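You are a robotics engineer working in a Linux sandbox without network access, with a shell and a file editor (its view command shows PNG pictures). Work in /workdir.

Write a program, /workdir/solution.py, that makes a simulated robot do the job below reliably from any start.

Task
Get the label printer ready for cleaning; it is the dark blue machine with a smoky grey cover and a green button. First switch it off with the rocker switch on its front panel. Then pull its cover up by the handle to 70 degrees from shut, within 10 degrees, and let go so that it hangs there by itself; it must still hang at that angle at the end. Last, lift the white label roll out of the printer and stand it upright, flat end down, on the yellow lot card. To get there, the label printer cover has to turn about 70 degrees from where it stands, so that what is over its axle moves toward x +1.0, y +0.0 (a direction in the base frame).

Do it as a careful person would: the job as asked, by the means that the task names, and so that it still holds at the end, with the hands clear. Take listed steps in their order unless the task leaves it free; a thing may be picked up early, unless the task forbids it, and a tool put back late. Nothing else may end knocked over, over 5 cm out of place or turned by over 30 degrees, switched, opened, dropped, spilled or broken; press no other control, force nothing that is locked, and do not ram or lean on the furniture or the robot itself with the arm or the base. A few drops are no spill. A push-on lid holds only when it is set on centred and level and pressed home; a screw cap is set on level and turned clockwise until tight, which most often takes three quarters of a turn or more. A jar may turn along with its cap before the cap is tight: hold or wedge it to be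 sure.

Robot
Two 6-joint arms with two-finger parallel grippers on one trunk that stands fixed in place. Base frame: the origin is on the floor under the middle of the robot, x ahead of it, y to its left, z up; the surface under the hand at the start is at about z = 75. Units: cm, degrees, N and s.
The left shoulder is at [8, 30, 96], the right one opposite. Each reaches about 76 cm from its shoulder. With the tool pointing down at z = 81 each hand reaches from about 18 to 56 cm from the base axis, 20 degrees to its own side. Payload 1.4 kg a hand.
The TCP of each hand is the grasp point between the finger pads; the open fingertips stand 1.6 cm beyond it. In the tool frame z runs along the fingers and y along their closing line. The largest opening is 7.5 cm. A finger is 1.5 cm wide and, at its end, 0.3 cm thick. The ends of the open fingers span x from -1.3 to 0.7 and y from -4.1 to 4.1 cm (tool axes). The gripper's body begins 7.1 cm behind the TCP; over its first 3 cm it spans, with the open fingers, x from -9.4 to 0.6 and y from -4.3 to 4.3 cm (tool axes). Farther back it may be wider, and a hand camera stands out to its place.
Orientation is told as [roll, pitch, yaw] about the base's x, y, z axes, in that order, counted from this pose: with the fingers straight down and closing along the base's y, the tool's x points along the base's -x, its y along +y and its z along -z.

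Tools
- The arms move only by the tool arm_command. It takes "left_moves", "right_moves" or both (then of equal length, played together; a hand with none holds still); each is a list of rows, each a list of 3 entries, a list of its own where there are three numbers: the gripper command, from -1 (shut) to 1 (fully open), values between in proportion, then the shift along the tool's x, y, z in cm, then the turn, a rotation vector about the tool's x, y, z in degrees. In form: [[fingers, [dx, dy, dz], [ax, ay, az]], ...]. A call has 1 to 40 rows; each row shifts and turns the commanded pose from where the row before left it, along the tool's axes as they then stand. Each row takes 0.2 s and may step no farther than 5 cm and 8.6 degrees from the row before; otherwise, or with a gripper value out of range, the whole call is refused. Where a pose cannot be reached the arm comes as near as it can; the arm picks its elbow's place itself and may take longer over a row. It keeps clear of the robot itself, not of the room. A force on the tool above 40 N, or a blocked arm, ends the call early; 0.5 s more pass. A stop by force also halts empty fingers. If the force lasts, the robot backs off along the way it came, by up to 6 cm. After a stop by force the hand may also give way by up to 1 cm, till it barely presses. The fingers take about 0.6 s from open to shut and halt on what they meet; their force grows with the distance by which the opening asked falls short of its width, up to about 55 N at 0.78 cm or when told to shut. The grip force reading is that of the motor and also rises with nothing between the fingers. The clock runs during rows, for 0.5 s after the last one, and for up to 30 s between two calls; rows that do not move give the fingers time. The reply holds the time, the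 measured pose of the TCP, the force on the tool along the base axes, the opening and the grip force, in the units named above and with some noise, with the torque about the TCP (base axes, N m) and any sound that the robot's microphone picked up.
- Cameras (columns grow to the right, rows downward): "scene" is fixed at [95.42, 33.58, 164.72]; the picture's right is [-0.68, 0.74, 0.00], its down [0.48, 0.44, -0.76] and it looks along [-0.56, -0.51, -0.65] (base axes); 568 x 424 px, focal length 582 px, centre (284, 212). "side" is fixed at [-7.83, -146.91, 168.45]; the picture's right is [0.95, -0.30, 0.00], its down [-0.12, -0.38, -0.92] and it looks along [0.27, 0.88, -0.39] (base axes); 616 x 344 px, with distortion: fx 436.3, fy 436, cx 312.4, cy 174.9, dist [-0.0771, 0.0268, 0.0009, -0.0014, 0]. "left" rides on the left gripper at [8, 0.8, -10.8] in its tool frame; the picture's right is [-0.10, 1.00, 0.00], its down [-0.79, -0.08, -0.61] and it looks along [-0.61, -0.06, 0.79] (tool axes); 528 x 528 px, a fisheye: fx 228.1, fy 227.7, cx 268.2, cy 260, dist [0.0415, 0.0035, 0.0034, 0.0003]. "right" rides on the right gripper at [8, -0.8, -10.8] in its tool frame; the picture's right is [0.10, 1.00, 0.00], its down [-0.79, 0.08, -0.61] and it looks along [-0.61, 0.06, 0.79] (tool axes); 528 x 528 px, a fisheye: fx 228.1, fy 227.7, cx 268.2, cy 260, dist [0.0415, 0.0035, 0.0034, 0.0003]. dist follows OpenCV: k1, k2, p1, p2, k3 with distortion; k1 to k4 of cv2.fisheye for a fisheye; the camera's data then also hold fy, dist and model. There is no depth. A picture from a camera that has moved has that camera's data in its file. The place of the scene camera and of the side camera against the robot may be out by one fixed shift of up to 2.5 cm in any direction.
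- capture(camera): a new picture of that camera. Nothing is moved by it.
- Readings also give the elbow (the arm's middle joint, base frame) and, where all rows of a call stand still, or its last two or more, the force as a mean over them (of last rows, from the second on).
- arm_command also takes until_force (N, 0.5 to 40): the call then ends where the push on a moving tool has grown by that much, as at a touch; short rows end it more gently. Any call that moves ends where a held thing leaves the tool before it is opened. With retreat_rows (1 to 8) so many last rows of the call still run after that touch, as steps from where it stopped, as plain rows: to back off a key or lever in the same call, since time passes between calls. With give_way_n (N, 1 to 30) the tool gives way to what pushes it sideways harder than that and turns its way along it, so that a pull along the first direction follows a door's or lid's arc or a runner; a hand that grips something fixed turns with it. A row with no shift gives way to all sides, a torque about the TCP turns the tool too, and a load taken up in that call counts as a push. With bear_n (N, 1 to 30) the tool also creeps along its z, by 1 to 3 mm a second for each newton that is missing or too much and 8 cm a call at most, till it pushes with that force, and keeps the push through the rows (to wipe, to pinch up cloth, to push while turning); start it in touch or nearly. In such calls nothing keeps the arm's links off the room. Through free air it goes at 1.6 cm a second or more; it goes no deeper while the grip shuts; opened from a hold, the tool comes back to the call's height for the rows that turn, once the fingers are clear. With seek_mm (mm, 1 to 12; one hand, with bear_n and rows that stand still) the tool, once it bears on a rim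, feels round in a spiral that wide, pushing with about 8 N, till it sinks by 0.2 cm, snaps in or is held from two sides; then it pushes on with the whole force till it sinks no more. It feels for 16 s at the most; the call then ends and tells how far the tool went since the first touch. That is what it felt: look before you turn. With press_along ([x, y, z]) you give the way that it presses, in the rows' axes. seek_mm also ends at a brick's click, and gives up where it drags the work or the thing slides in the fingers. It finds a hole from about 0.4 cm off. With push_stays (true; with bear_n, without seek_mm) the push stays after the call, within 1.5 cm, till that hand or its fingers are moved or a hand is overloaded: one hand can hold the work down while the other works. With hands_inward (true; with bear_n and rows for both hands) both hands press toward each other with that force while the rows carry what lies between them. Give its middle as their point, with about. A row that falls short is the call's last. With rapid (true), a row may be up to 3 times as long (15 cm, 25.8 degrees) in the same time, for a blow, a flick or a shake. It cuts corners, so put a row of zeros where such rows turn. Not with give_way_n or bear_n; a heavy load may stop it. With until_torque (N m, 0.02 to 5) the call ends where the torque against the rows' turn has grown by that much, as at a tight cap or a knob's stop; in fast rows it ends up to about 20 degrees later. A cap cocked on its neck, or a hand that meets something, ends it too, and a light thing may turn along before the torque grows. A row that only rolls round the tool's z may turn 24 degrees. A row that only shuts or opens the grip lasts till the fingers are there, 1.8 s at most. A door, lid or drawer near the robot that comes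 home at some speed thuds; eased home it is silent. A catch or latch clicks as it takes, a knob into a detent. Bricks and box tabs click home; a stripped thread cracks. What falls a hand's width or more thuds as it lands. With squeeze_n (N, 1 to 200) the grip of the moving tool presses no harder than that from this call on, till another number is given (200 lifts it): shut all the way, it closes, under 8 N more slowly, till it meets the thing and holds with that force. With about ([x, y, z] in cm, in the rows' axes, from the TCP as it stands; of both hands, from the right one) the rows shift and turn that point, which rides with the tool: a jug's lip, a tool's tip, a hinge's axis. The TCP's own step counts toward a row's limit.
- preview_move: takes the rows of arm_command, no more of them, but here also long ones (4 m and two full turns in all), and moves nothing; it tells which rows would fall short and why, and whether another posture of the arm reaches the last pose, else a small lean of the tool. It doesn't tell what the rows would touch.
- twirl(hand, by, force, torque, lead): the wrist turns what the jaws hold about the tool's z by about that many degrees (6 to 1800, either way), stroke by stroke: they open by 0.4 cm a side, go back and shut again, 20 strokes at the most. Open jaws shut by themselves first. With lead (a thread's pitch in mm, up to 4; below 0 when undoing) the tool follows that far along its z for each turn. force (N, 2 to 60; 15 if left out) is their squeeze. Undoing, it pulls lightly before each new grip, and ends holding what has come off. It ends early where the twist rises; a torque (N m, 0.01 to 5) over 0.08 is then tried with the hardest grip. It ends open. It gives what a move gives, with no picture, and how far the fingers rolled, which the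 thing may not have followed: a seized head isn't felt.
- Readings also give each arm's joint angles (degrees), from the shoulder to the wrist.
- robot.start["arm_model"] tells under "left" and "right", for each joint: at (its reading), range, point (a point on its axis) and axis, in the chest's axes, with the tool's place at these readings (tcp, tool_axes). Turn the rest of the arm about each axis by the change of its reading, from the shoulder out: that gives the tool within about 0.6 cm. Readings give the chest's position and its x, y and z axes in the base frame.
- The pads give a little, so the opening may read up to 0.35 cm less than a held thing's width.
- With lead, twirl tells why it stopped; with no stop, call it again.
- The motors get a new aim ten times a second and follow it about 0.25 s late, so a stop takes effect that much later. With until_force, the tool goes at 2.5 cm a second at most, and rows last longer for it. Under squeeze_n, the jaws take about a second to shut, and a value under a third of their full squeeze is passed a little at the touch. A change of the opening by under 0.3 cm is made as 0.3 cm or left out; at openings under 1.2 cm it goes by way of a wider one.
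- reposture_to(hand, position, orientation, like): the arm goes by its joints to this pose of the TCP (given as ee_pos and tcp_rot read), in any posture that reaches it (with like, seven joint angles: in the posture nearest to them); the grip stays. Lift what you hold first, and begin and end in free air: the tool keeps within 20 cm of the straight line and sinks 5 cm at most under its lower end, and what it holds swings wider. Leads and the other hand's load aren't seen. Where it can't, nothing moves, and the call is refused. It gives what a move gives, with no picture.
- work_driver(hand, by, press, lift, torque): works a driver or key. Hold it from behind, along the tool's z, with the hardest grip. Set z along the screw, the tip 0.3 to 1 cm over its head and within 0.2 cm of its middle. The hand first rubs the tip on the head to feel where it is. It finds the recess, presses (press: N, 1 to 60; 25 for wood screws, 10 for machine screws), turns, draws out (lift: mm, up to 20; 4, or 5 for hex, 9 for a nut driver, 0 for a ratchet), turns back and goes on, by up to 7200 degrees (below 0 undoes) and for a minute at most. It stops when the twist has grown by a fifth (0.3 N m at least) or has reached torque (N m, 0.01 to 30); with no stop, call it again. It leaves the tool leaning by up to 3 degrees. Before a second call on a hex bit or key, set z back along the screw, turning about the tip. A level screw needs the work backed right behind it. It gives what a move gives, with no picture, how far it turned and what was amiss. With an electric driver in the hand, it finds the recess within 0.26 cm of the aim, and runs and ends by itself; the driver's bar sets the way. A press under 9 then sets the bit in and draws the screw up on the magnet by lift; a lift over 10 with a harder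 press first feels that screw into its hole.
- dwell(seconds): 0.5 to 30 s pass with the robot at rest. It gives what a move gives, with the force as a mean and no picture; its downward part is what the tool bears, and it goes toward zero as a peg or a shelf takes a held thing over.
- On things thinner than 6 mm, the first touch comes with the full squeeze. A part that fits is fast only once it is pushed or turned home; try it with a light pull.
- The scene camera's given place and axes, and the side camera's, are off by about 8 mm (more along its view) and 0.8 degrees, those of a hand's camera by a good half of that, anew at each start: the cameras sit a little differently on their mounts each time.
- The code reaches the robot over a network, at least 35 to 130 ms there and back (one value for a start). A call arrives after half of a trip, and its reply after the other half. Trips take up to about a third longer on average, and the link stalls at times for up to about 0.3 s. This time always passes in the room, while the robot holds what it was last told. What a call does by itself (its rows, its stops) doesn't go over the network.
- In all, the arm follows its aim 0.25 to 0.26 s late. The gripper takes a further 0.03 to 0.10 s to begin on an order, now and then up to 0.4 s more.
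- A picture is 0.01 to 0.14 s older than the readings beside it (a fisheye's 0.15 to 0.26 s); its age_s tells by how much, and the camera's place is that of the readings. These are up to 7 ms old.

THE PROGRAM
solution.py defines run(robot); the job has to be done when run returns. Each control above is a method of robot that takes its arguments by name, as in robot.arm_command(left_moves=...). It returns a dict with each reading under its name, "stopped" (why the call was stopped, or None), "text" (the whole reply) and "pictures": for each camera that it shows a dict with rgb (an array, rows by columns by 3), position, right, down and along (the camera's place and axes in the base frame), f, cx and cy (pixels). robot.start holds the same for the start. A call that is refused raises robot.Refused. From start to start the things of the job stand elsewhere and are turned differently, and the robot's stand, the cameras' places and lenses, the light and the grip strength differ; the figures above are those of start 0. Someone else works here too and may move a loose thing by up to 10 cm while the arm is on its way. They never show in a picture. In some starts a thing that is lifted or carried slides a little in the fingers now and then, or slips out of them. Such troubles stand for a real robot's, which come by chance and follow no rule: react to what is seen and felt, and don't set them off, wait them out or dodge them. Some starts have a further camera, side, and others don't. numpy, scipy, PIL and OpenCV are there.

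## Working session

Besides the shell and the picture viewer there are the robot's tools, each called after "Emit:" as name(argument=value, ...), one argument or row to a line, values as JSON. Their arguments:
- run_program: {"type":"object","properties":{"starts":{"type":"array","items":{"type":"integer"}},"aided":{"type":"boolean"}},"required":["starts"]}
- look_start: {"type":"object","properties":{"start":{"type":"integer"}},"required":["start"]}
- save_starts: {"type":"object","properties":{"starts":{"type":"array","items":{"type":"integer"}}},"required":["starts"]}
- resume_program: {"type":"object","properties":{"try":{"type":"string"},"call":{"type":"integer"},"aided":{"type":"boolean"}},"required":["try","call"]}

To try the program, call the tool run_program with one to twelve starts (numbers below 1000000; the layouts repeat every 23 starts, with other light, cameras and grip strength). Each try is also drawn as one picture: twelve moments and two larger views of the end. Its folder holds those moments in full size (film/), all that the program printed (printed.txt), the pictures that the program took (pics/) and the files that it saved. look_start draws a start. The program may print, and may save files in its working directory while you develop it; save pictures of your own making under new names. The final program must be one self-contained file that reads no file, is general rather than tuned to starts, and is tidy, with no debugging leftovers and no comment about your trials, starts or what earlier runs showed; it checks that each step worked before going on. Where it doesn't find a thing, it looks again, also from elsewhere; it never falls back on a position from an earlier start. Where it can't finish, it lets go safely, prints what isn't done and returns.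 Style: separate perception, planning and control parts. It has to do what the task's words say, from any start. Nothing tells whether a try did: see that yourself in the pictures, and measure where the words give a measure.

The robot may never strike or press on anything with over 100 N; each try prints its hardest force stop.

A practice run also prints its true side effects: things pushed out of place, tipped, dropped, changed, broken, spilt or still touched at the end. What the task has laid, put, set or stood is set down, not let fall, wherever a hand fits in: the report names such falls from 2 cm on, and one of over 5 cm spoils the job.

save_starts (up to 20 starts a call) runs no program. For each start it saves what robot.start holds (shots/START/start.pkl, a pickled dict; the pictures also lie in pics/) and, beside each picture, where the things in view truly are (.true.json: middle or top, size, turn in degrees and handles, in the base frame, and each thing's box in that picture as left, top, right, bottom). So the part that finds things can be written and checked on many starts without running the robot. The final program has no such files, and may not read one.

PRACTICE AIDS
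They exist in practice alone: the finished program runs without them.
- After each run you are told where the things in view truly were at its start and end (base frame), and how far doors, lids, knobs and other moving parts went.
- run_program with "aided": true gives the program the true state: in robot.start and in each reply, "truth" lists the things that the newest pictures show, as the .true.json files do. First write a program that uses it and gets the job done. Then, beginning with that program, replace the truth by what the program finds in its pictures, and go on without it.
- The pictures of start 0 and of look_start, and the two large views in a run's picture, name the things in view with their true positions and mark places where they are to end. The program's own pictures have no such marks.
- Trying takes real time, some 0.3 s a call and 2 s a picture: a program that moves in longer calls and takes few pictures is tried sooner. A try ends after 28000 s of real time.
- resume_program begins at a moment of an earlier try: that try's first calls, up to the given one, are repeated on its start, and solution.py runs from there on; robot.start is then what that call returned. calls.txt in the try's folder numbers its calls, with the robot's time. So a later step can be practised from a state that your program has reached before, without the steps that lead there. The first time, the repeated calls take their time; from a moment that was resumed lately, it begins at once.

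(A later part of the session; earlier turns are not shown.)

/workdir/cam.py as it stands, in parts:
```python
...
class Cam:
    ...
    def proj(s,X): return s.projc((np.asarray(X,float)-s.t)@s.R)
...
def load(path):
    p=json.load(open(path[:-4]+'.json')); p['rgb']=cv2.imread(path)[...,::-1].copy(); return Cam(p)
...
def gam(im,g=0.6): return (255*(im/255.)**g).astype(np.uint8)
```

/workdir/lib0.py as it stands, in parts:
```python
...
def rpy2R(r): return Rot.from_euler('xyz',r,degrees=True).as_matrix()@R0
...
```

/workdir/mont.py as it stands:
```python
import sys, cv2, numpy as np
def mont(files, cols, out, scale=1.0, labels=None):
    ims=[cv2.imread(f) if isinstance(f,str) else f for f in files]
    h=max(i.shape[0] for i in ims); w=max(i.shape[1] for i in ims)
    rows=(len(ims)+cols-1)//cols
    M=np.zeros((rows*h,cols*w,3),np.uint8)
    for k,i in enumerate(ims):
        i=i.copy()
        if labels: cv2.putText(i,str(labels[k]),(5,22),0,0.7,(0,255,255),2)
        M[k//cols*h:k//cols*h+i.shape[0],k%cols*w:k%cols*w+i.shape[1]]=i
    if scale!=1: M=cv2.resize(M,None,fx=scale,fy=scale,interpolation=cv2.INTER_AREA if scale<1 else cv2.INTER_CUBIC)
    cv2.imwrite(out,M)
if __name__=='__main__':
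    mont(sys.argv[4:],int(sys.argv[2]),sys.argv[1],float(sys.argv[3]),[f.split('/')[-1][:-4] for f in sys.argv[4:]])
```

View /workdir/v/a.png

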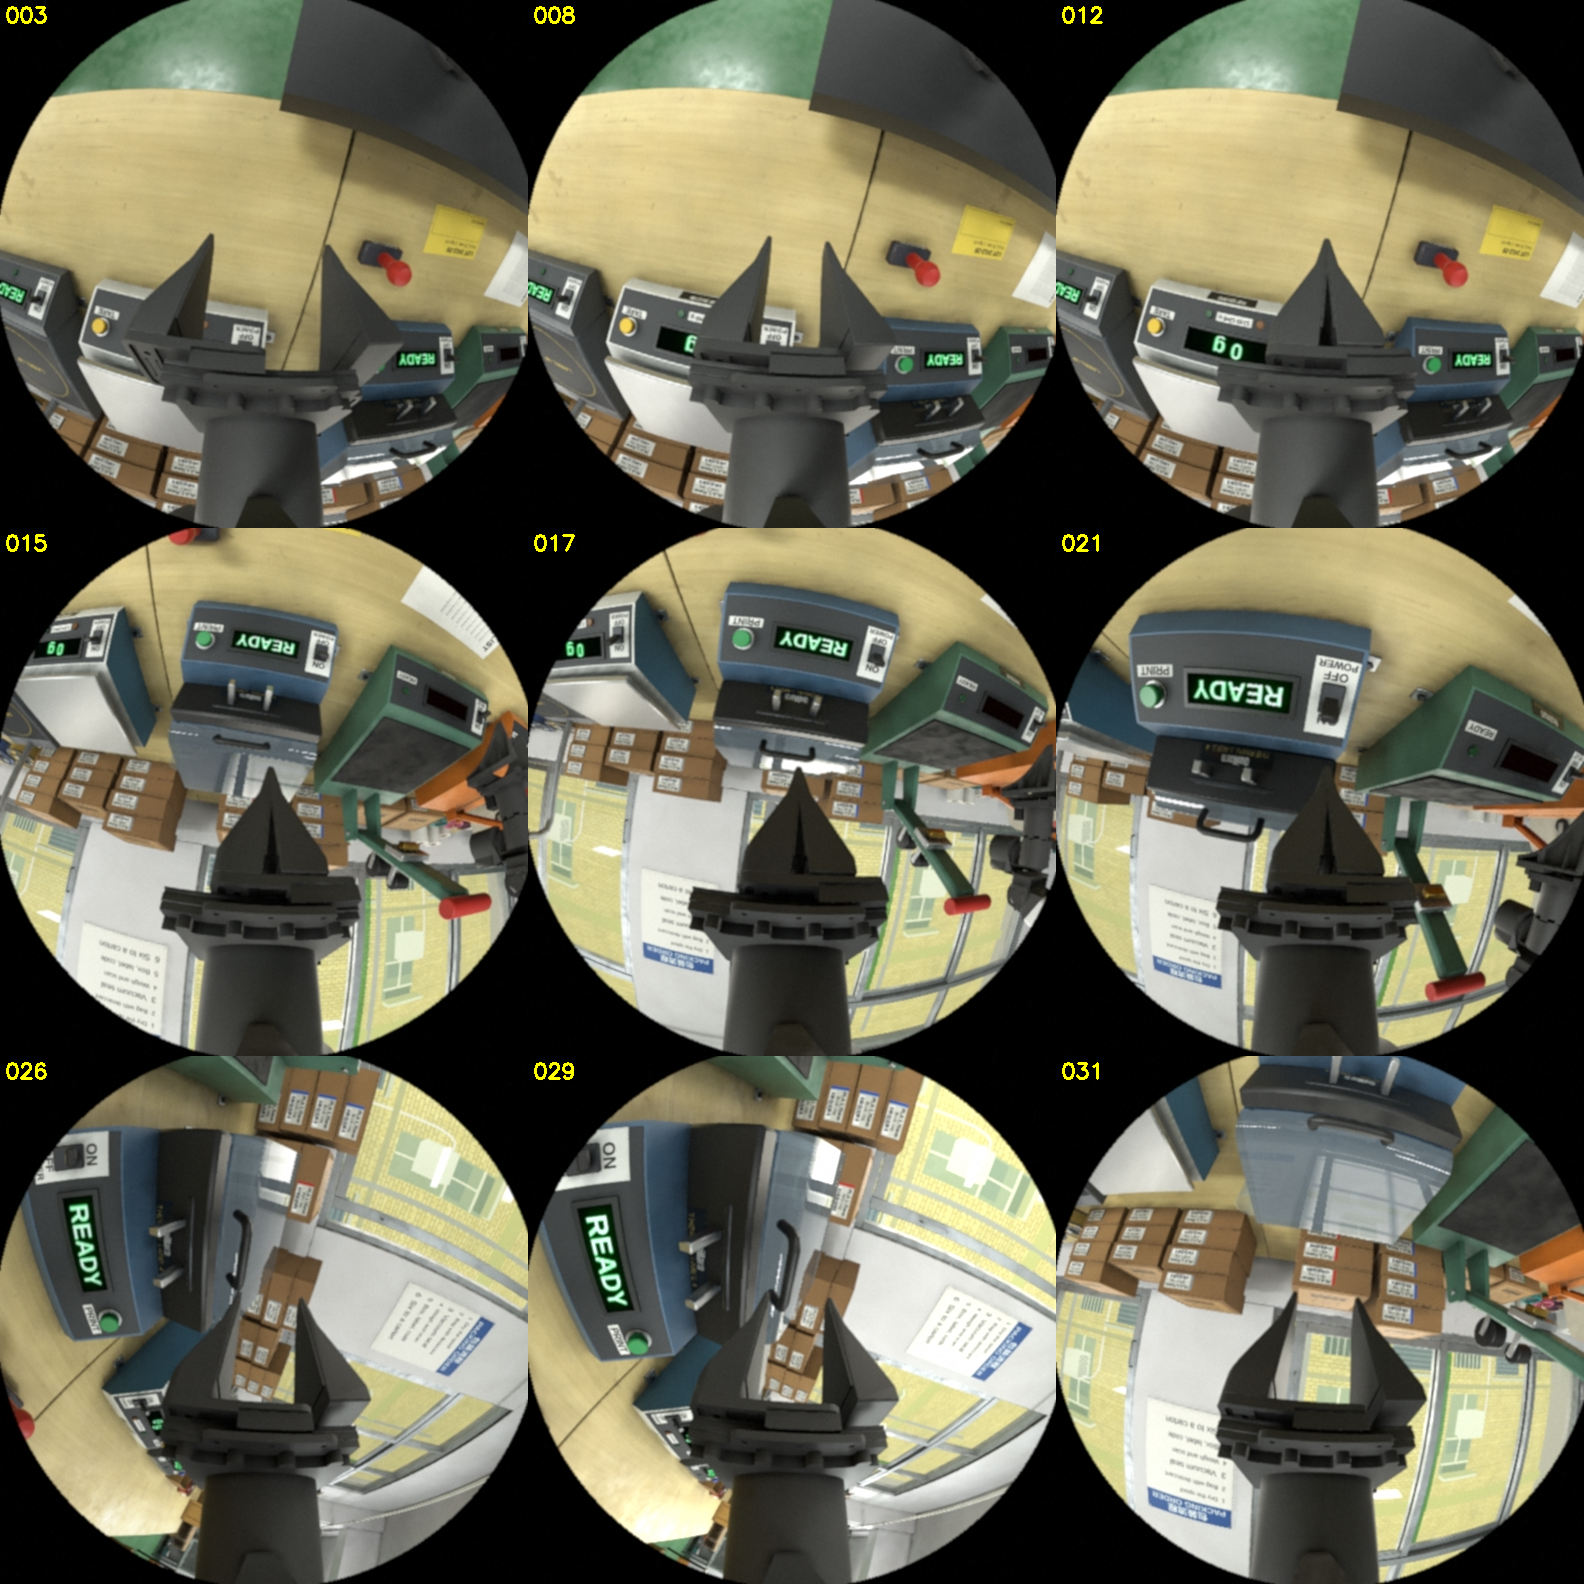

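```bash
cd /workdir; cat > f1.py <<'E'
from cam import *
from mont import *
np.set_printoptions(precision=3,suppress=True,linewidth=150)
ims=[]
for st in [0,2,10,4]:
    L=pickle.load(open(f'runs/004_start{st}/log.pkl','rb'))
    for j in [0,2,4]:
        tag,r,last=L[j]; p=r['pictures']['right']; c=Cam(p)
        tp=np.array(last['right_ee_pos']); R=rpy2R(last['right_tcp_rot']); w=last['right_gripper_width']
        if j==0: print(st,R.T@(c.t-tp),(R.T@c.R).T.ravel(),c.f,c.c,c.k,[k for k in r if k not in('pictures',)])
        im=cv2.resize(c.rgb[215:300,195:345,::-1],None,fx=3.5,fy=3.5,interpolation=cv2.INTER_CUBIC); im=gam(im)
        for sg in (-1,1):
            for x,z in [(0.7,1.6),(0,1.6),(-.8,1.6),(0,0),(.7,0)]:
                u=(c.proj(tp+R@[x,sg*w/2,z])-[195,215]+.5)*3.5
                cv2.circle(im,tuple(u.astype(int)),2,(0,0,255) if z else (255,0,0),-1)
        ims.append(im)
mont(ims,3,'v/a.png')
E
python3 f1.py
```

```text
0 [  7.959  -0.706 -10.781] [ 0.099  0.995 -0.    -0.786  0.078 -0.613 -0.61   0.061  0.79 ] [228.1 227.7] [268.2 260. ] [0.042 0.004 0.003 0.   ] ['stopped', 'text', 'taken', 'truth']
2 [  8.008  -0.726 -10.77 ] [ 0.097  0.995 -0.    -0.788  0.077 -0.611 -0.608  0.059  0.792] [228.1 227.7] [268.2 260. ] [0.042 0.004 0.003 0.   ] ['stopped', 'text', 'taken', 'truth']
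10 [  7.919  -0.831 -10.781] [ 0.095  0.995  0.001 -0.787  0.076 -0.612 -0.609  0.057  0.791] [228.1 227.7] [268.2 260. ] [0.042 0.004 0.003 0.   ] ['stopped', 'text', 'taken', 'truth']
4 [  7.942  -0.845 -10.8  ] [ 0.097  0.995  0.    -0.787  0.077 -0.612 -0.609  0.059  0.791] [228.1 227.7] [268.2 260. ] [0.042 0.004 0.003 0.   ] ['stopped', 'text', 'taken', 'truth']
```

View /workdir/v/a.png

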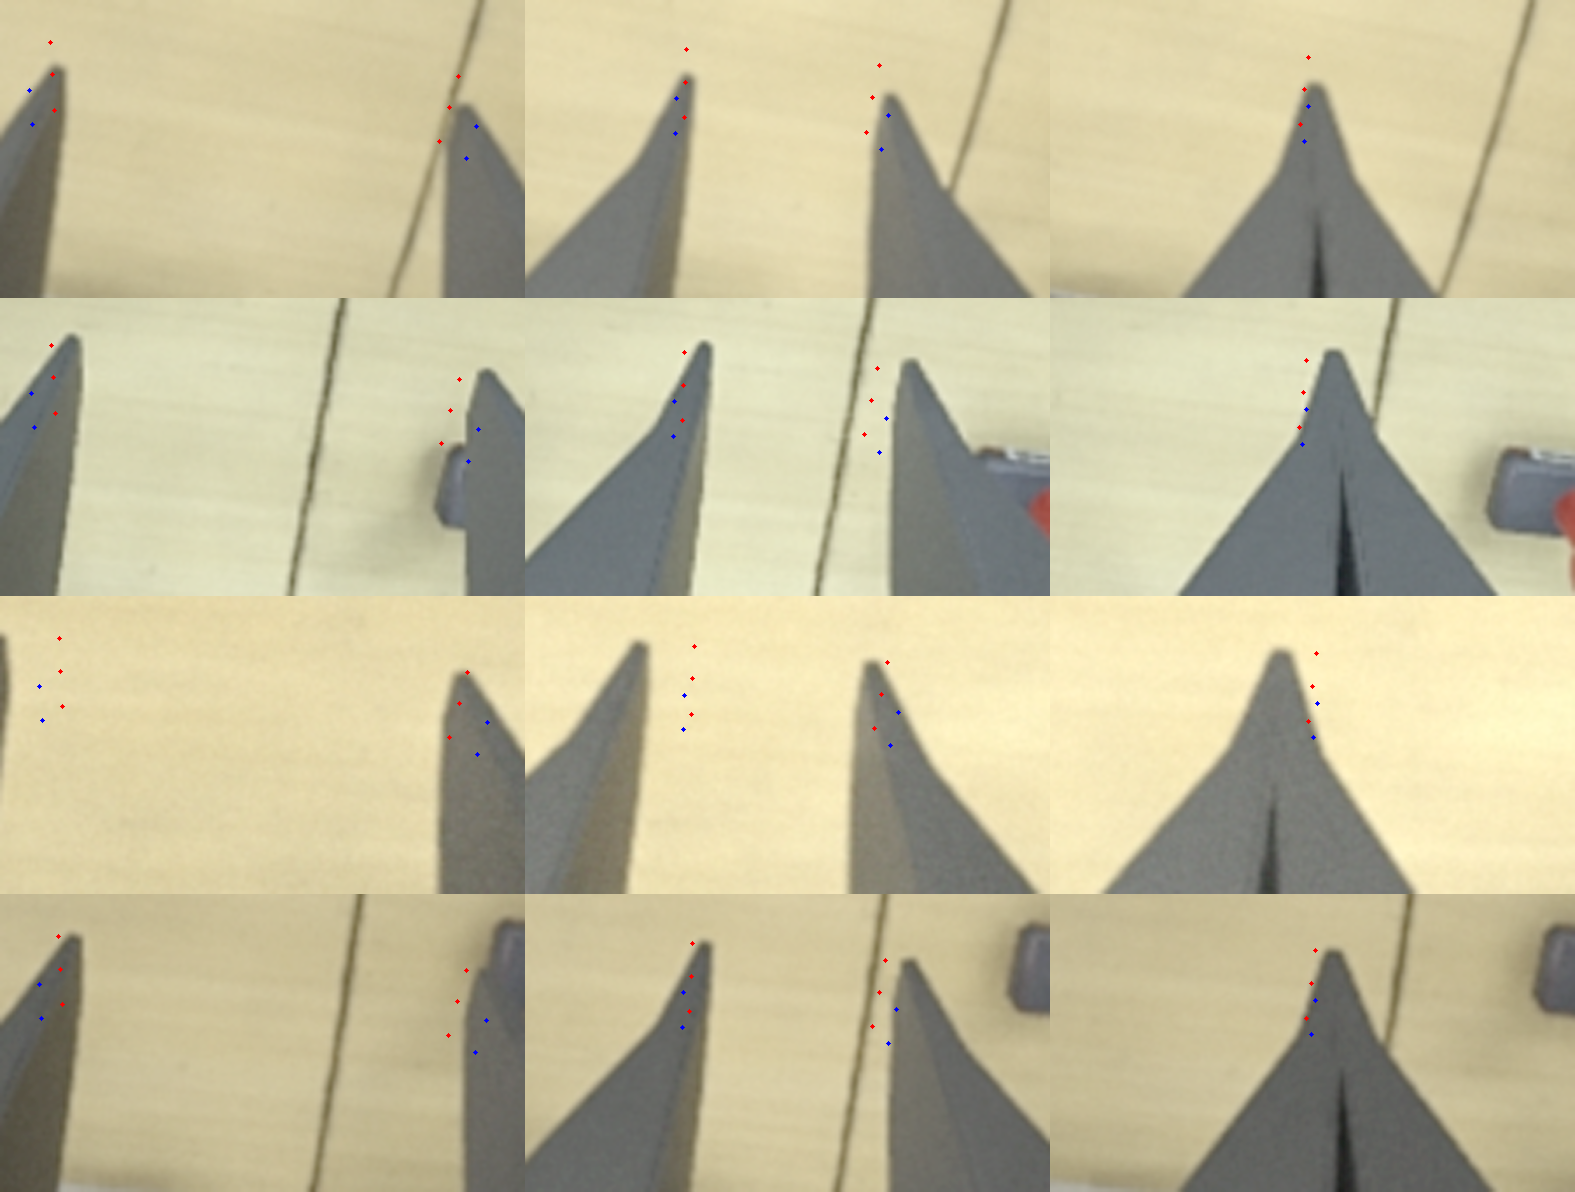

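```bash
cd /workdir; mkdir -p src; cat > src/a_geom.py <<'E'
import cv2
import numpy as np
from scipy.optimize import least_squares
from scipy.spatial.transform import Rotation

# ======================================================================================
# Geometry
# ======================================================================================

X, Y, Z = np.eye(3)
TOOL_DOWN = np.diag([-1.0, 1.0, -1.0])


def unit(v):
    v = np.asarray(v, float)
    return v / np.linalg.norm(v, axis=-1, keepdims=True)


def turn(vector):
    """Rotation matrix of a rotation vector in degrees."""
    return cv2.Rodrigues(np.radians(np.asarray(vector, float)))[0]


def turn_vector(matrix):
    return Rotation.from_matrix(matrix).as_rotvec(degrees=True)


def attitude(dip, heading=0.0, roll=0.0):
    """Tool axes with the fingers `dip` degrees below level, aimed `heading` degrees left of x."""
    return turn(Z * heading) @ turn(Y * (dip - 90.0)) @ TOOL_DOWN @ turn(Z * roll)


class Pose:
    """A place p and axes R (as columns)."""

    def __init__(self, p, R=np.eye(3)):
        self.p = np.array(p, float)
        self.R = np.array(R, float)

    def __matmul__(self, other):
        return Pose(self.p + self.R @ other.p, self.R @ other.R)

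    def inverse(self):
        return Pose(-self.R.T @ self.p, self.R.T)

    def outward(self, points):
        return np.asarray(points, float) @ self.R.T + self.p

    def inward(self, points):
        return (np.asarray(points, float) - self.p) @ self.R

    def shifted(self, shift):
        return Pose(self.p + shift, self.R)

    def nudged(self, change):
        """Shifted by change[:3] and turned on the spot by the rotation vector change[3:]."""
        return Pose(self.p + change[:3], turn(change[3:]) @ self.R)


class Picture:
    """A hand camera's fisheye picture, with the camera's pose as the motors report it."""

    def __init__(self, data):
        self.rgb = np.asarray(data["rgb"], np.float32)
        axes = np.array([data["right"], data["down"], data["along"]], float).T
        self.reported = Pose(data["position"], Rotation.from_matrix(axes).as_matrix())
        self.focal = np.array([data["f"], data.get("fy", data["f"])], float)
        self.centre = np.array([data["cx"], data["cy"]], float)
        self.dist = np.array(data["dist"], float)

    def _stretch(self, angle):
        square, k = angle * angle, self.dist
        return 1 + square * (k[0] + square * (k[1] + square * (k[2] + square * k[3])))

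    def project(self, camera, points):
        local = camera.inward(points)
        radius = np.hypot(local[..., 0], local[..., 1]) + 1e-9
        angle = np.arctan2(radius, local[..., 2])
        return local[..., :2] * (angle * self._stretch(angle) / radius)[..., None] * self.focal + self.centre

    def rays(self, camera, pixels):
        flat = (np.asarray(pixels, float) - self.centre) / self.focal
        radius = np.linalg.norm(flat, axis=-1, keepdims=True) + 1e-9
        angle = radius
        for _ in range(6):
            angle = radius / self._stretch(angle)
        return np.concatenate([flat * np.sin(angle) / radius, np.cos(angle)], -1) @ camera.R.T

    def sample(self, pixels, layer=None):
        """Values of the picture, or of a layer of its size, at a 2-D array of pixel places."""
        pixels = np.asarray(pixels, np.float32)
        return cv2.remap(self.rgb if layer is None else layer, pixels[..., 0], pixels[..., 1], cv2.INTER_LINEAR)
E
cat > src/b_perc.py <<'E'


# ======================================================================================
# Perception
# ======================================================================================

SLOPE = np.array([0.643, 0.0, 0.766])
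FACING = np.array([-0.766, 0.0, 0.643])
BLUE, GREY, WHITE, BLACK, GREEN, WOOD, STEEL = np.array(
    [(58, 85, 115), (65, 67, 70), (205, 205, 205), (12, 16, 12), (55, 160, 90), (180, 160, 105), (140, 140, 140)], float)

D = dict(plate_y=10.55, plate_lo=-4.22, plate_hi=4.37, pw_y0=7.02, pw_y1=10.6, pw_lo=-3.25, pw_hi=3.35, pr_y0=-9.9, pr_y1=-5.65,
         pr_lo=-1.58, pr_hi=-0.4, di_y0=-3.9, di_y1=5.6, di_lo=-0.78, di_hi=1.98, di_n=0.27, bt_y=-7.8, bt_v=1.22, bt_n=1.0, bt_r=1.05,
         foot_x=-2.9, foot_z=-5.5, head_x=6.6, head_z=3.85, bar_x=7.6, bar_z=13.5, bar_r=0.5)


def on_panel(left, up, out=0.0):
    return np.multiply.outer(left, Y) + np.multiply.outer(up, SLOPE) + np.multiply.outer(out, FACING)


class Edges:
    """Points on colour edges: where they lie, which way the edge runs, which way leads across it, and the colour step."""

    def __init__(self):
        self.rows = []

    def line(self, start, end, across, before, after, spacing=0.5):
        start, end = np.asarray(start, float), np.asarray(end, float)
        count = max(2, int(round(np.linalg.norm(end - start) / spacing)))
        for part in (np.arange(count) + 0.5) / count:
            self.rows.append((start + part * (end - start), unit(end - start), across, after - before))

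    def patch(self, lefts, ups, out, inside, outside, sides="lrtb"):
        (right, left), (low, high), trim = lefts, ups, 0.25
        for side, start, end, across in (("l", (left, low + trim), (left, high - trim), Y),
                                         ("r", (right, low + trim), (right, high - trim), -Y),
                                         ("t", (right + trim, high), (left - trim, high), SLOPE),
                                         ("b", (right + trim, low), (left - trim, low), -SLOPE)):
            if side in sides:
                self.line(on_panel(*start, out), on_panel(*end, out), across, inside, outside)

    def arrays(self):
        return [np.array(column) for column in zip(*self.rows)]


def printer_edges(camera, D=D, bar=True):
    edges = Edges()
    edges.patch((D['pw_y0'], D['pw_y1']), (D['pw_lo'], D['pw_hi']), 0.0, WHITE, GREY)
    edges.patch((D['pr_y0'], D['pr_y1']), (D['pr_lo'], D['pr_hi']), 0.0, WHITE, GREY, "lrb")
    edges.patch((D['di_y0'], D['di_y1']), (D['di_lo'], D['di_hi']), D['di_n'], BLACK, GREY)
    edges.patch((-D['plate_y'], D['plate_y']), (D['plate_lo'], D['plate_hi']), 0.0, GREY, BLUE, "tb")
    edges.line((D['foot_x'], -10, D['foot_z']), (D['foot_x'], 10, D['foot_z']), -X - Z, BLUE, WOOD, 1.0)
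    for a, b in ((-10, -4.5), (4.5, 10)):
        edges.line((D['head_x'], a, D['head_z']), (D['head_x'], b, D['head_z']), Z + X, BLUE, GREY * 0.5)
    if bar:
        mid = np.array([D['bar_x'], 0, D['bar_z']])
        side = unit(np.cross(mid - camera.p, Y))
        for s in (side, -side):
            edges.line(mid + s * D['bar_r'] - 2.5 * Y, mid + s * D['bar_r'] + 2.5 * Y, s, GREY * 0.5, STEEL)
    return edges.arrays()


def colour_layers(rgb):
    """Brightness, greenness and blueness on a log scale, so that light and colour cast only add constants."""
    r, g, b = np.moveaxis(np.log(np.asarray(rgb, np.float32) + 12), -1, 0)
    return np.stack([(r + g + b) / 3, 2 * g - r - b, 1.5 * (b - r)], -1)


def fit_camera(picture, start, prior, points, pixels, normals, spread=(1.5, 5.0), blur=0.5):
    """Camera pose that brings the points onto the lines through the pixels, kept near the prior."""
    def misfit(change):
        camera = start.nudged(change)
        gaps = np.sum((picture.project(camera, points) - pixels) * normals, -1) / blur
        return np.concatenate([gaps, (camera.p - prior.p) / spread[0], turn_vector(camera.R @ prior.R.T) / spread[1]])
    return start.nudged(least_squares(misfit, np.zeros(6), loss="cauchy", max_nfev=20).x)


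def match_panel(picture, camera, reach=5.0):
    """Rough camera pose from the panel's pattern of colours: (likeness, pose)."""
    step = 1 / 3
    left, up = np.meshgrid(np.arange(-11, 11.01, step), np.arange(-5.33, 6.01, step))
    pattern = np.tile(BLUE, left.shape + (1,))
    for lefts, ups, colour in (((-D['plate_y'], D['plate_y']), (D['plate_lo'], D['plate_hi']), GREY),
                               ((D['pw_y0'], D['pw_y1']), (D['pw_lo'], D['pw_hi']), WHITE),
                               ((7.9, 9.7), (-1.2, 1.2), GREY),
                               ((D['pr_y0'], D['pr_y1']), (D['pr_lo'], D['pr_hi']), WHITE * 0.8),
                               ((D['di_y0'], D['di_y1']), (D['di_lo'], D['di_hi']), BLACK * 2)):
        pattern[(left > lefts[0]) & (left < lefts[1]) & (up > ups[0]) & (up < ups[1])] = colour
    pattern[np.hypot(left - D['bt_y'], up - D['bt_v']) < D['bt_r']] = GREEN
    weight = ~((left > D['di_y0'] + 0.3) & (left < D['di_y1'] - 0.3) & (up > D['di_lo'] + 0.3) & (up < D['di_hi'] - 0.3))
    pattern = cv2.GaussianBlur(colour_layers(pattern), (0, 0), 0.8)
    pad = int(reach / step)
    wide_left, wide_up = np.meshgrid(left[0, 0] + step * np.arange(-pad, left.shape[1] + pad),
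                                     up[0, 0] + step * np.arange(-pad, left.shape[0] + pad))
    layers = colour_layers(cv2.GaussianBlur(picture.rgb, (0, 0), 0.8))
    best = (-1.0, None)
    for scale in (0.86, 0.93, 1.0, 1.07, 1.15):
        for tilt in np.radians((-9, -6, -3, 0, 3, 6, 9)):
            c, s = scale * np.cos(tilt), scale * np.sin(tilt)
            pixels = picture.project(camera, on_panel(c * wide_left - s * wide_up, s * wide_left + c * wide_up))
            scores = cv2.matchTemplate(picture.sample(pixels, layers), pattern, cv2.TM_CCOEFF_NORMED, mask=weight.astype(np.float32))
            _, score, _, (column, row) = cv2.minMaxLoc(np.nan_to_num(scores, nan=0.0, posinf=0.0))
            if score > best[0]:
                best = (score, pixels[row:row + left.shape[0]:8, column:column + left.shape[1]:11])
    points, pixels = on_panel(left[::8, ::11], up[::8, ::11]).reshape(-1, 3), best[1].reshape(-1, 2)
    normals = np.repeat(np.eye(2), len(points), axis=0)
    return best[0], fit_camera(picture, camera, camera, np.tile(points, (2, 1)), np.tile(pixels, (2, 1)), normals, blur=8.0)


def trace_edges(picture, camera, edges, clear, reach):
    """Look across each model edge for its colour step: (points, pixels found, normals, visible, found)."""
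    points, along, across, steps = edges
    pixels = picture.project(camera, points)
    tangents = unit(picture.project(camera, points + 0.05 * along) - pixels)
    normals = tangents[:, ::-1] * (1, -1)
    normals *= np.sign(np.sum((picture.project(camera, points + 0.05 * across) - pixels) * normals, -1))[:, None]
    offsets = np.arange(-reach - 1, reach + 1.01, 0.5)
    lines = pixels[:, None] + offsets[:, None] * normals[:, None]
    colours = sum(picture.sample(lines + side * tangents[:, None]) for side in (-1, 0, 1)) / 3
    change = colours[:, 4:] - colours[:, :-4]
    strength = np.einsum("nkc,nc->nk", change, unit(steps))
    alike = strength > 0.6 * np.linalg.norm(change, axis=-1)
    peaks = (strength[:, 1:-1] >= strength[:, 2:]) & (strength[:, 1:-1] > strength[:, :-2]) & alike[:, 1:-1]
    merit = peaks * np.minimum(strength[:, 1:-1] / np.linalg.norm(steps, axis=-1)[:, None], 0.7)
    index = np.argmax(merit * np.exp(-0.7 * (offsets[3:-3] / reach) ** 2), axis=1)
    rows = np.arange(len(points))
    before, peak, after = (strength[rows, index + k] for k in range(3))
    offset = offsets[3:-3][index] + 0.25 * (after - before) / np.maximum(2 * peak - before - after, 1e-6)
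    visible = picture.sample(pixels[None], clear)[0] > 0.99
    found = visible & (merit[rows, index] > 0.1)
    return points, pixels + np.where(found, offset, 0.0)[:, None] * normals, normals, visible, found


def fit_edges(picture, camera, prior, edges_from, clear, reaches=(6, 4, 2.5, 2.5)):
    """Exact camera pose from the model's edges: (share of the visible edge points that fit, their number, pose)."""
    for reach in reaches:
        points, pixels, normals, visible, found = trace_edges(picture, camera, edges_from(camera), clear, reach)
        camera = fit_camera(picture, camera, prior, points[found], pixels[found], normals[found], blur=reach / 5)
    gaps = np.abs(np.sum((picture.project(camera, points) - pixels) * normals, -1))
    good = int(np.sum(found & (gaps < 1.0)))
    return good / max(1, visible.sum()), good, camera


FINGER = np.array([(0.7, 0.0, 1.6), (0.7, 0.3, 1.6), (-0.8, 0.0, 1.6), (0.6, 0.0, -6.5), (0.0, 2.6, -5.7), (0.0, 2.6, -7.1), (-7.0, 0.0, -6.5), (-7.0, 2.6, -6.5)])
PALM = np.array([(x, y, z) for x in (-9.4, -0.4) for y in (-4.6, 4.6) for z in (-6.3, -10.0)] + [(-1.0, y, -22.0) for y in (-4, 4)])


def clear_view(picture, mount, opening):
    """1 where the picture shows the room, 0 on the gripper and outside the lens's circle."""
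    clear = np.zeros(picture.rgb.shape[:2], np.uint8)
    cv2.circle(clear, (clear.shape[1] // 2, clear.shape[0] // 2), int(0.49 * min(clear.shape)), 1, -1)
    for corners in [(FINGER + Y * opening / 2) * (1, side, 1) for side in (1, -1)] + [PALM]:
        cv2.fillConvexPoly(clear, cv2.convexHull(picture.project(mount, corners).round().astype(np.int32)), 0)
    return cv2.erode(clear, np.ones((9, 9), np.uint8)).astype(np.float32)


FINGERTIP = np.array([0.62, 0.1, 1.6])


def find_fingertips(picture, mount, opening):
    """Pixel places of both fingertips, seen dark against a light ground, or None."""
    tips = []
    grey = cv2.GaussianBlur(picture.rgb[..., :2].mean(-1), (0, 0), 0.6)
    for side in (1, -1):
        column, row = picture.project(mount, (FINGERTIP + Y * opening / 2) * (1, side, 1))
        left, top, zoom = int(column) - 26, int(row) - 26, 4
        window = cv2.resize(grey[top:top + 66, left:left + 52], None, fx=zoom, fy=zoom, interpolation=cv2.INTER_CUBIC)
        dark, light = np.percentile(window, (6, 75))
        mask = cv2.morphologyEx((window < (dark + light) / 2).astype(np.uint8), cv2.MORPH_OPEN, np.ones((9, 9), np.uint8))
        _, labels = cv2.connectedComponents(mask)
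        if light < 1.5 * dark or not labels[-1].any():
            return None
        rows, columns = np.nonzero(labels == np.bincount(labels[-1][labels[-1] > 0]).argmax())
        widths = [np.sum(rows == rows.min() + zoom * depth) / zoom for depth in (2, 12)]
        if rows.min() == 0 or widths[0] > 9 or not 6 < widths[1] < 20:
            return None
        end = columns[rows < rows.min() + 2 * zoom].mean(), rows.min()
        tips.append((np.array(end) + 0.5) / zoom - 0.5 + (left, top))
    return np.array(tips)


def fit_mount(picture, mount, opening, tips):
    """The camera's true pose on the hand, from where it sees the fingertips."""
    points = np.array([(FINGERTIP + Y * opening / 2) * (1, side, 1) for side in (1, -1)])
    def misfit(change):
        gaps = (picture.project(mount.nudged(change), points) - tips).ravel() / 0.3
        return np.concatenate([gaps, change[:3] / 0.35, change[3:] / 0.4])
    return mount.nudged(least_squares(misfit, np.zeros(6)).x)
E
cat > dev.py <<'E'
import pickle, glob, json, sys
exec(open('/workdir/src/a_geom.py').read()); exec(open('/workdir/src/b_perc.py').read())
from mont import mont
np.set_printoptions(precision=2,suppress=True,linewidth=170)
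def readpose(r,h='right'): return Pose(r[h+'_ee_pos'],Rotation.from_euler('xyz',r[h+'_tcp_rot'],degrees=True).as_matrix()@TOOL_DOWN)
def P0(st):
    for f in glob.glob(f'/workdir/shots/{st%23}/pics/*.true.json'):
        for t in json.load(open(f))['things']:
            if t['name']=='label printer cover': return np.array(t['pivot'])-[29.4,0,10.3]
s0=pickle.load(open('/workdir/shots/0/start.pkl','rb'))
MOUNT=readpose(s0).inverse()@Picture(s0['pictures']['right']).reported
def draw(pic,cam,edges,clear,z=2):
    pts,pix,nor,vis,fo=trace_edges(pic,cam,edges,clear,2.5)
    im=(255*(pic.rgb/255)**.7*(0.6+0.4*clear[...,None])).astype(np.uint8)[...,::-1]; im=cv2.resize(im,None,fx=z,fy=z,interpolation=cv2.INTER_CUBIC)
    pr=pic.project(cam,pts)
    for u,q,v,f in zip(pr,pix,vis,fo):
        cv2.circle(im,tuple(((u+.5)*z-.5).round().astype(int)),1,(0,255,255) if f and np.linalg.norm(u-q)<1 else (0,0,255) if v else (255,0,0),-1)
    return im
E
cat > t1.py <<'E'
from dev import *
import time
print(MOUNT.p,MOUNT.R)
data=[];ims=[]
for st in [0,2,10,4]:
    L=pickle.load(open(f'runs/004_start{st}/log.pkl','rb'))
    M=[]
    for tag,r,last in L[:3]:
        pic=Picture(r['pictures']['right']); w=last['right_gripper_width']
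        tips=find_fingertips(pic,MOUNT,w)
        if tips is None: print(st,w,'no tips'); continue
        m=fit_mount(pic,MOUNT,w,tips); M.append(m); print(st,w,m.p-MOUNT.p,turn_vector(m.R@MOUNT.R.T))
    m=M[0]
    for tag,r,last in L[5:12]:
        pic=Picture(r['pictures']['right']); w=last['right_gripper_width']
        tool=(pic.reported@MOUNT.inverse()).shifted(-P0(st)); prior=tool@m
        t=time.time(); sc,c=match_panel(pic,prior); clear=clear_view(pic,m,w)
        q,n,c2=fit_edges(pic,c,prior,printer_edges,clear); T=c2@m.inverse()
        print(st,'sc %.2f q %.2f n %d t %.1f'%(sc,q,n,time.time()-t),'err',T.p-tool.p,turn_vector(T.R@tool.R.T),'coarse',(c@m.inverse()).p-T.p)
        data.append((st,r['pictures']['right'],c2,prior,m,w,last['right_joint angles'],tool))
        if st==10: ims.append(draw(pic,c2,printer_edges(c2),clear)[:800,100:900])
pickle.dump(data,open('fit1.pkl','wb'))
mont([ims[i] for i in (0,3,4,6)],2,'v/a.png')
E
python3 t1.py
```

```text
[  7.99  -0.73 -10.79] [[ 0.1  -0.79 -0.61]
 [ 1.    0.08  0.06]
 [-0.   -0.61  0.79]]
0 7.49 [ 0.55 -0.09 -0.28] [0.01 0.11 0.02]
0 5.5 [ 0.34 -0.15  0.11] [ 0.19  0.12 -0.22]
0 3.49 [ 0.22 -0.14  0.31] [ 0.14  0.11 -0.12]
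0 sc 0.69 q 0.93 n 222 t 0.3 err [0.88 0.8  0.35] [-4.33 -0.34  2.9 ] coarse [-0.76 -0.42  0.29]
0 sc 0.68 q 0.86 n 204 t 0.2 err [-0.28  0.72  1.02] [-4.7  -1.67  1.42] coarse [-0.48 -0.24  1.31]
0 sc 0.65 q 0.81 n 193 t 0.2 err [-0.72  0.33  0.56] [-4.31 -4.55  2.04] coarse [-0.09  0.17  0.93]
0 sc 0.56 q 0.85 n 202 t 0.2 err [-0.67  0.38  0.6 ] [-4.18 -5.28  2.38] coarse [-0.04  0.25  0.45]
0 sc 0.62 q 0.94 n 216 t 0.3 err [-0.46  0.52  0.39] [-3.57 -5.1   3.45] coarse [ 0.84 -0.03  0.26]
0 sc 0.41 q 0.97 n 192 t 0.2 err [-0.46  0.57  0.56] [-5.72 -0.84  0.25] coarse [-0.04 -0.63  0.82]
0 sc 0.28 q 0.44 n 92 t 0.3 err [-0.15  2.08  0.84] [-5.01  2.96  0.73] coarse [-1.29 -0.21  1.38]
2 7.5 [-0.16 -0.41 -0.1 ] [ 0.01 -0.06  0.27]
2 5.49 [-0.23 -0.4   0.01] [-0.   -0.06  0.29]
2 3.5 [-0.3  -0.39  0.13] [ 0.02 -0.06  0.25]
2 sc 0.73 q 0.95 n 227 t 0.2 err [0.48 0.9  0.66] [-1.48 -0.2   1.59] coarse [-0.46 -0.24  0.  ]
2 sc 0.71 q 0.91 n 213 t 0.2 err [-0.87  0.75  0.91] [-2.18 -2.42  0.98] coarse [ 0.02 -0.28  1.24]
2 sc 0.65 q 0.83 n 198 t 0.3 err [-0.98  0.35  0.57] [-1.67 -4.28  1.13] coarse [-0.05  0.27  0.85]
2 sc 0.58 q 0.80 n 188 t 0.2 err [-0.52  0.26  0.75] [-1.64 -2.06  1.37] coarse [-0.29  0.17  0.26]
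2 sc 0.61 q 0.97 n 225 t 0.3 err [-0.82  0.45  0.49] [-1.12 -4.85  2.06] coarse [ 1.04  0.04 -0.07]
2 sc 0.41 q 0.82 n 169 t 0.2 err [-0.9   2.    0.95] [-3.07 -1.74  0.42] coarse [-0.22 -0.53  2.24]
2 sc 0.31 q 0.80 n 162 t 0.2 err [-0.94  1.98  0.86] [-2.74 -1.75  0.63] coarse [-0.19 -0.03  1.65]
10 7.5 [-0.87  0.48  1.31] [-0.16 -0.03 -0.  ]
10 5.49 [-0.93  0.48  1.41] [-0.12 -0.03 -0.05]
10 3.51 [-0.94  0.49  1.44] [-0.16 -0.03  0.03]
10 sc 0.73 q 0.85 n 202 t 0.3 err [ 0.56 -0.43  0.36] [-0.78  4.32 -1.07] coarse [-1.85 -0.31  0.82]
10 sc 0.67 q 0.89 n 196 t 0.2 err [-0.28 -0.02 -0.04] [-2.04  1.79 -1.98] coarse [ 0.12 -0.58 -0.31]
10 sc 0.61 q 0.89 n 203 t 0.2 err [-0.57 -0.42 -0.57] [-1.87 -1.09 -1.9 ] coarse [ 0.38 -0.39  0.11]
10 sc 0.53 q 0.88 n 199 t 0.2 err [-0.53 -0.28 -0.41] [-1.43 -1.45 -1.23] coarse [-0.66 -0.04  0.77]
10 sc 0.58 q 0.83 n 174 t 0.2 err [ 0.01 -0.12 -0.2 ] [-1.85  1.17 -1.27] coarse [-0.16 -0.19 -0.06]
10 sc 0.28 q 0.76 n 152 t 0.3 err [ 0.17  1.67 -0.72] [-1.57  2.44  0.47] coarse [-1.98  0.76  2.99]
10 sc 0.15 q 0.18 n 36 t 0.3 err [-2.55  2.56  0.97] [-2.67 -0.65  7.01] coarse [ 0.19  1.59 -0.03]
4 7.5 no tips
4 5.5 [-0.13 -0.42 -0.06] [ 0.07 -0.05  0.16]
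4 3.5 [-0.21 -0.4   0.08] [ 0.03 -0.05  0.22]
4 sc 0.67 q 1.00 n 237 t 0.2 err [0.28 1.23 0.44] [-1.57 -1.02 -1.19] coarse [-0.61 -0.75  2.49]
4 sc 0.71 q 0.90 n 210 t 0.2 err [-0.82  1.06  1.24] [-0.62 -2.36 -0.93] coarse [ 0.01 -0.78  0.92]
4 sc 0.68 q 0.83 n 198 t 0.2 err [-1.23  0.6   0.64] [-0.32 -4.27 -1.06] coarse [ 0.18 -0.28  0.79]
4 sc 0.59 q 0.82 n 193 t 0.2 err [-0.75  0.51  0.88] [-0.35 -2.19 -0.97] coarse [-0.04  0.01  0.25]
4 sc 0.67 q 0.97 n 223 t 0.2 err [-0.95  0.69  0.65] [-0.34 -5.62 -0.25] coarse [0.25 0.16 0.75]
4 sc 0.50 q 0.97 n 198 t 0.2 err [-0.91  0.68  1.08] [-0.79 -1.37 -0.95] coarse [ 0.36 -0.13  0.37]
4 sc 0.32 q 0.80 n 165 t 0.2 err [-1.11  2.2   1.02] [-0.99 -1.52 -1.06] coarse [ 0.05 -0.36  1.54]
```

View /workdir/v/a.png

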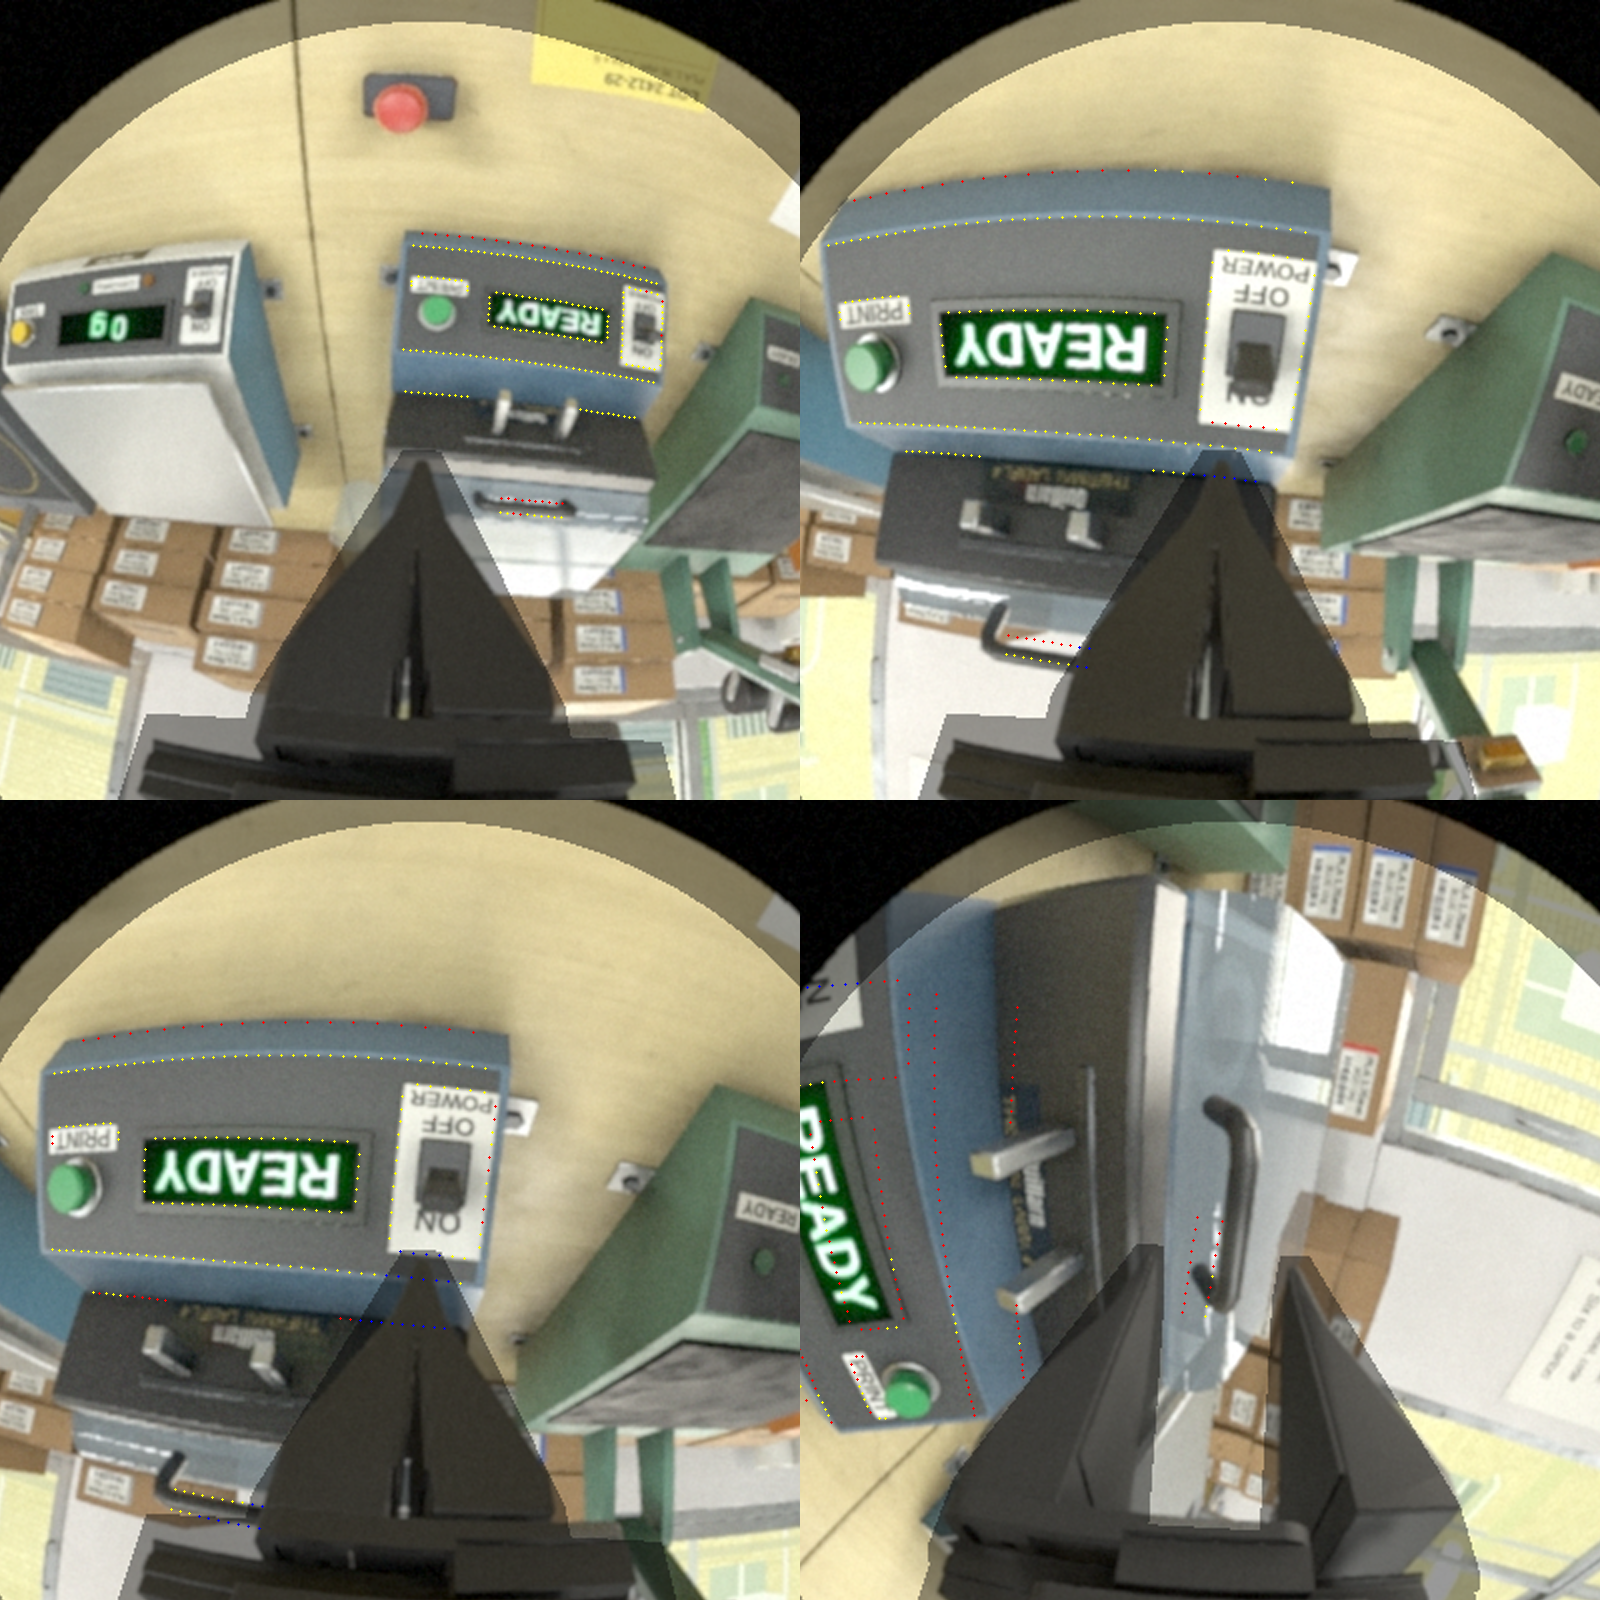

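```bash
cd /workdir; sed -i 's/FINGERTIP = np.array(\[0.62, 0.1, 1.6\])/FINGERTIP = np.array([0.62, 0.16, 1.6])/' src/b_perc.py
cat > t2.py <<'E'
from dev import *
from scipy.sparse import lil_matrix
data=pickle.load(open('fit1.pkl','rb'))
V=[]
for st,p,c,prior,m,w,q,tool in data:
    pic=Picture(p); clear=clear_view(pic,m,w)
    qq,n,c=fit_edges(pic,c,prior,printer_edges,clear)
    if qq>0.7: V.append([pic,c,prior,clear,st,m,tool])
for f in ['010','012','015','017','019','026']:
    p=json.load(open(f'runs/003_start1/pics/{f}_right.json')); p['rgb']=cv2.imread(f'runs/003_start1/pics/{f}_right.png')[...,::-1]
    pic=Picture(p); prior=pic.reported.shifted(-P0(1)); clear=clear_view(pic,MOUNT,7.5)
    qq,n,c=fit_edges(pic,prior.nudged(np.array([-.6,-.2,-.2,3.2,3,-1.])) if f in('019','026') else match_panel(pic,prior)[1],prior,printer_edges,clear,(14,9,6,4,2.5))
    print(f,qq)
    if qq>0.7: V.append([pic,c,prior,clear,1,MOUNT,prior@MOUNT.inverse()])
keys=[k for k in D if not k.startswith('bt_') and k!='plate_y']
for it in range(4):
    obs=[trace_edges(v[0],v[1],printer_edges(v[1],D),v[3],4 if it<3 else 2.5) for v in V]
    # linear model of points in D
    base=[printer_edges(v[1],D)[0] for v in V]
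    J=[np.stack([(printer_edges(v[1],{**D,k:D[k]+1e-4})[0]-b)/1e-4 for k in keys],-1) for v,b in zip(V,base)]
    nk=len(keys)
    def res(x):
        r=[]; d=dict(zip(keys,x[:nk]+[D[k] for k in keys]))
        for i,(v,o) in enumerate(zip(V,obs)):
            f=o[4]; c=v[1].nudged(x[nk+6*i:nk+6*i+6])
            r.append(np.sum((v[0].project(c,base[i][f]+J[i][f]@x[:nk])-o[1][f])*o[2][f],-1)/0.4)
        r.append([((d['pw_y0']+d['pw_y1'])/2-8.8)/.01,((d['pr_y0']+d['pr_y1'])/2+7.8)/.01,(d['pw_lo']+d['pw_hi'])/.01]); r.append(x[:nk]/0.5)
        return np.concatenate(r)
    s=least_squares(res,np.zeros(nk+6*len(V)),loss='soft_l1',max_nfev=15)
    for k,dx in zip(keys,s.x): D[k]=round(float(D[k]+dx),3)
    for i,v in enumerate(V): v[1]=v[1].nudged(s.x[nk+6*i:nk+6*i+6])
    print(it,np.median(np.abs(s.fun))*.4,len(s.fun))
print(D)
for v in V:
    T=v[1]@v[5].inverse(); print(v[4],'%.2f'%fit_edges(v[0],v[1],v[2],lambda c:printer_edges(c,D),v[3],(2.5,))[0],T.p-v[6].p,turn_vector(T.R@v[6].R.T))
E
time python3 t2.py
```

```text
010 0.9747899159663865
012 0.9873949579831933
015 0.9368421052631579
017 0.9824561403508771
019 1.0
026 0.9277777777777778Traceback (most recent call last):
  File "/workdir/t2.py", line 20, in <module>
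    J=[np.stack([(printer_edges(v[1],{**D,k:D[k]+1e-4})[0]-b)/1e-4 for k in keys],-1) for v,b in zip(V,base)]
                  ~~~~~~~~~~~~~~~~~~~~~~~~~~~~~~~~~~~~~~~~^~
ValueError: operands could not be broadcast together with shapes (237,3) (238,3) 

real	0m2.579s
user	0m2.575s
sys	0m0.219s
```

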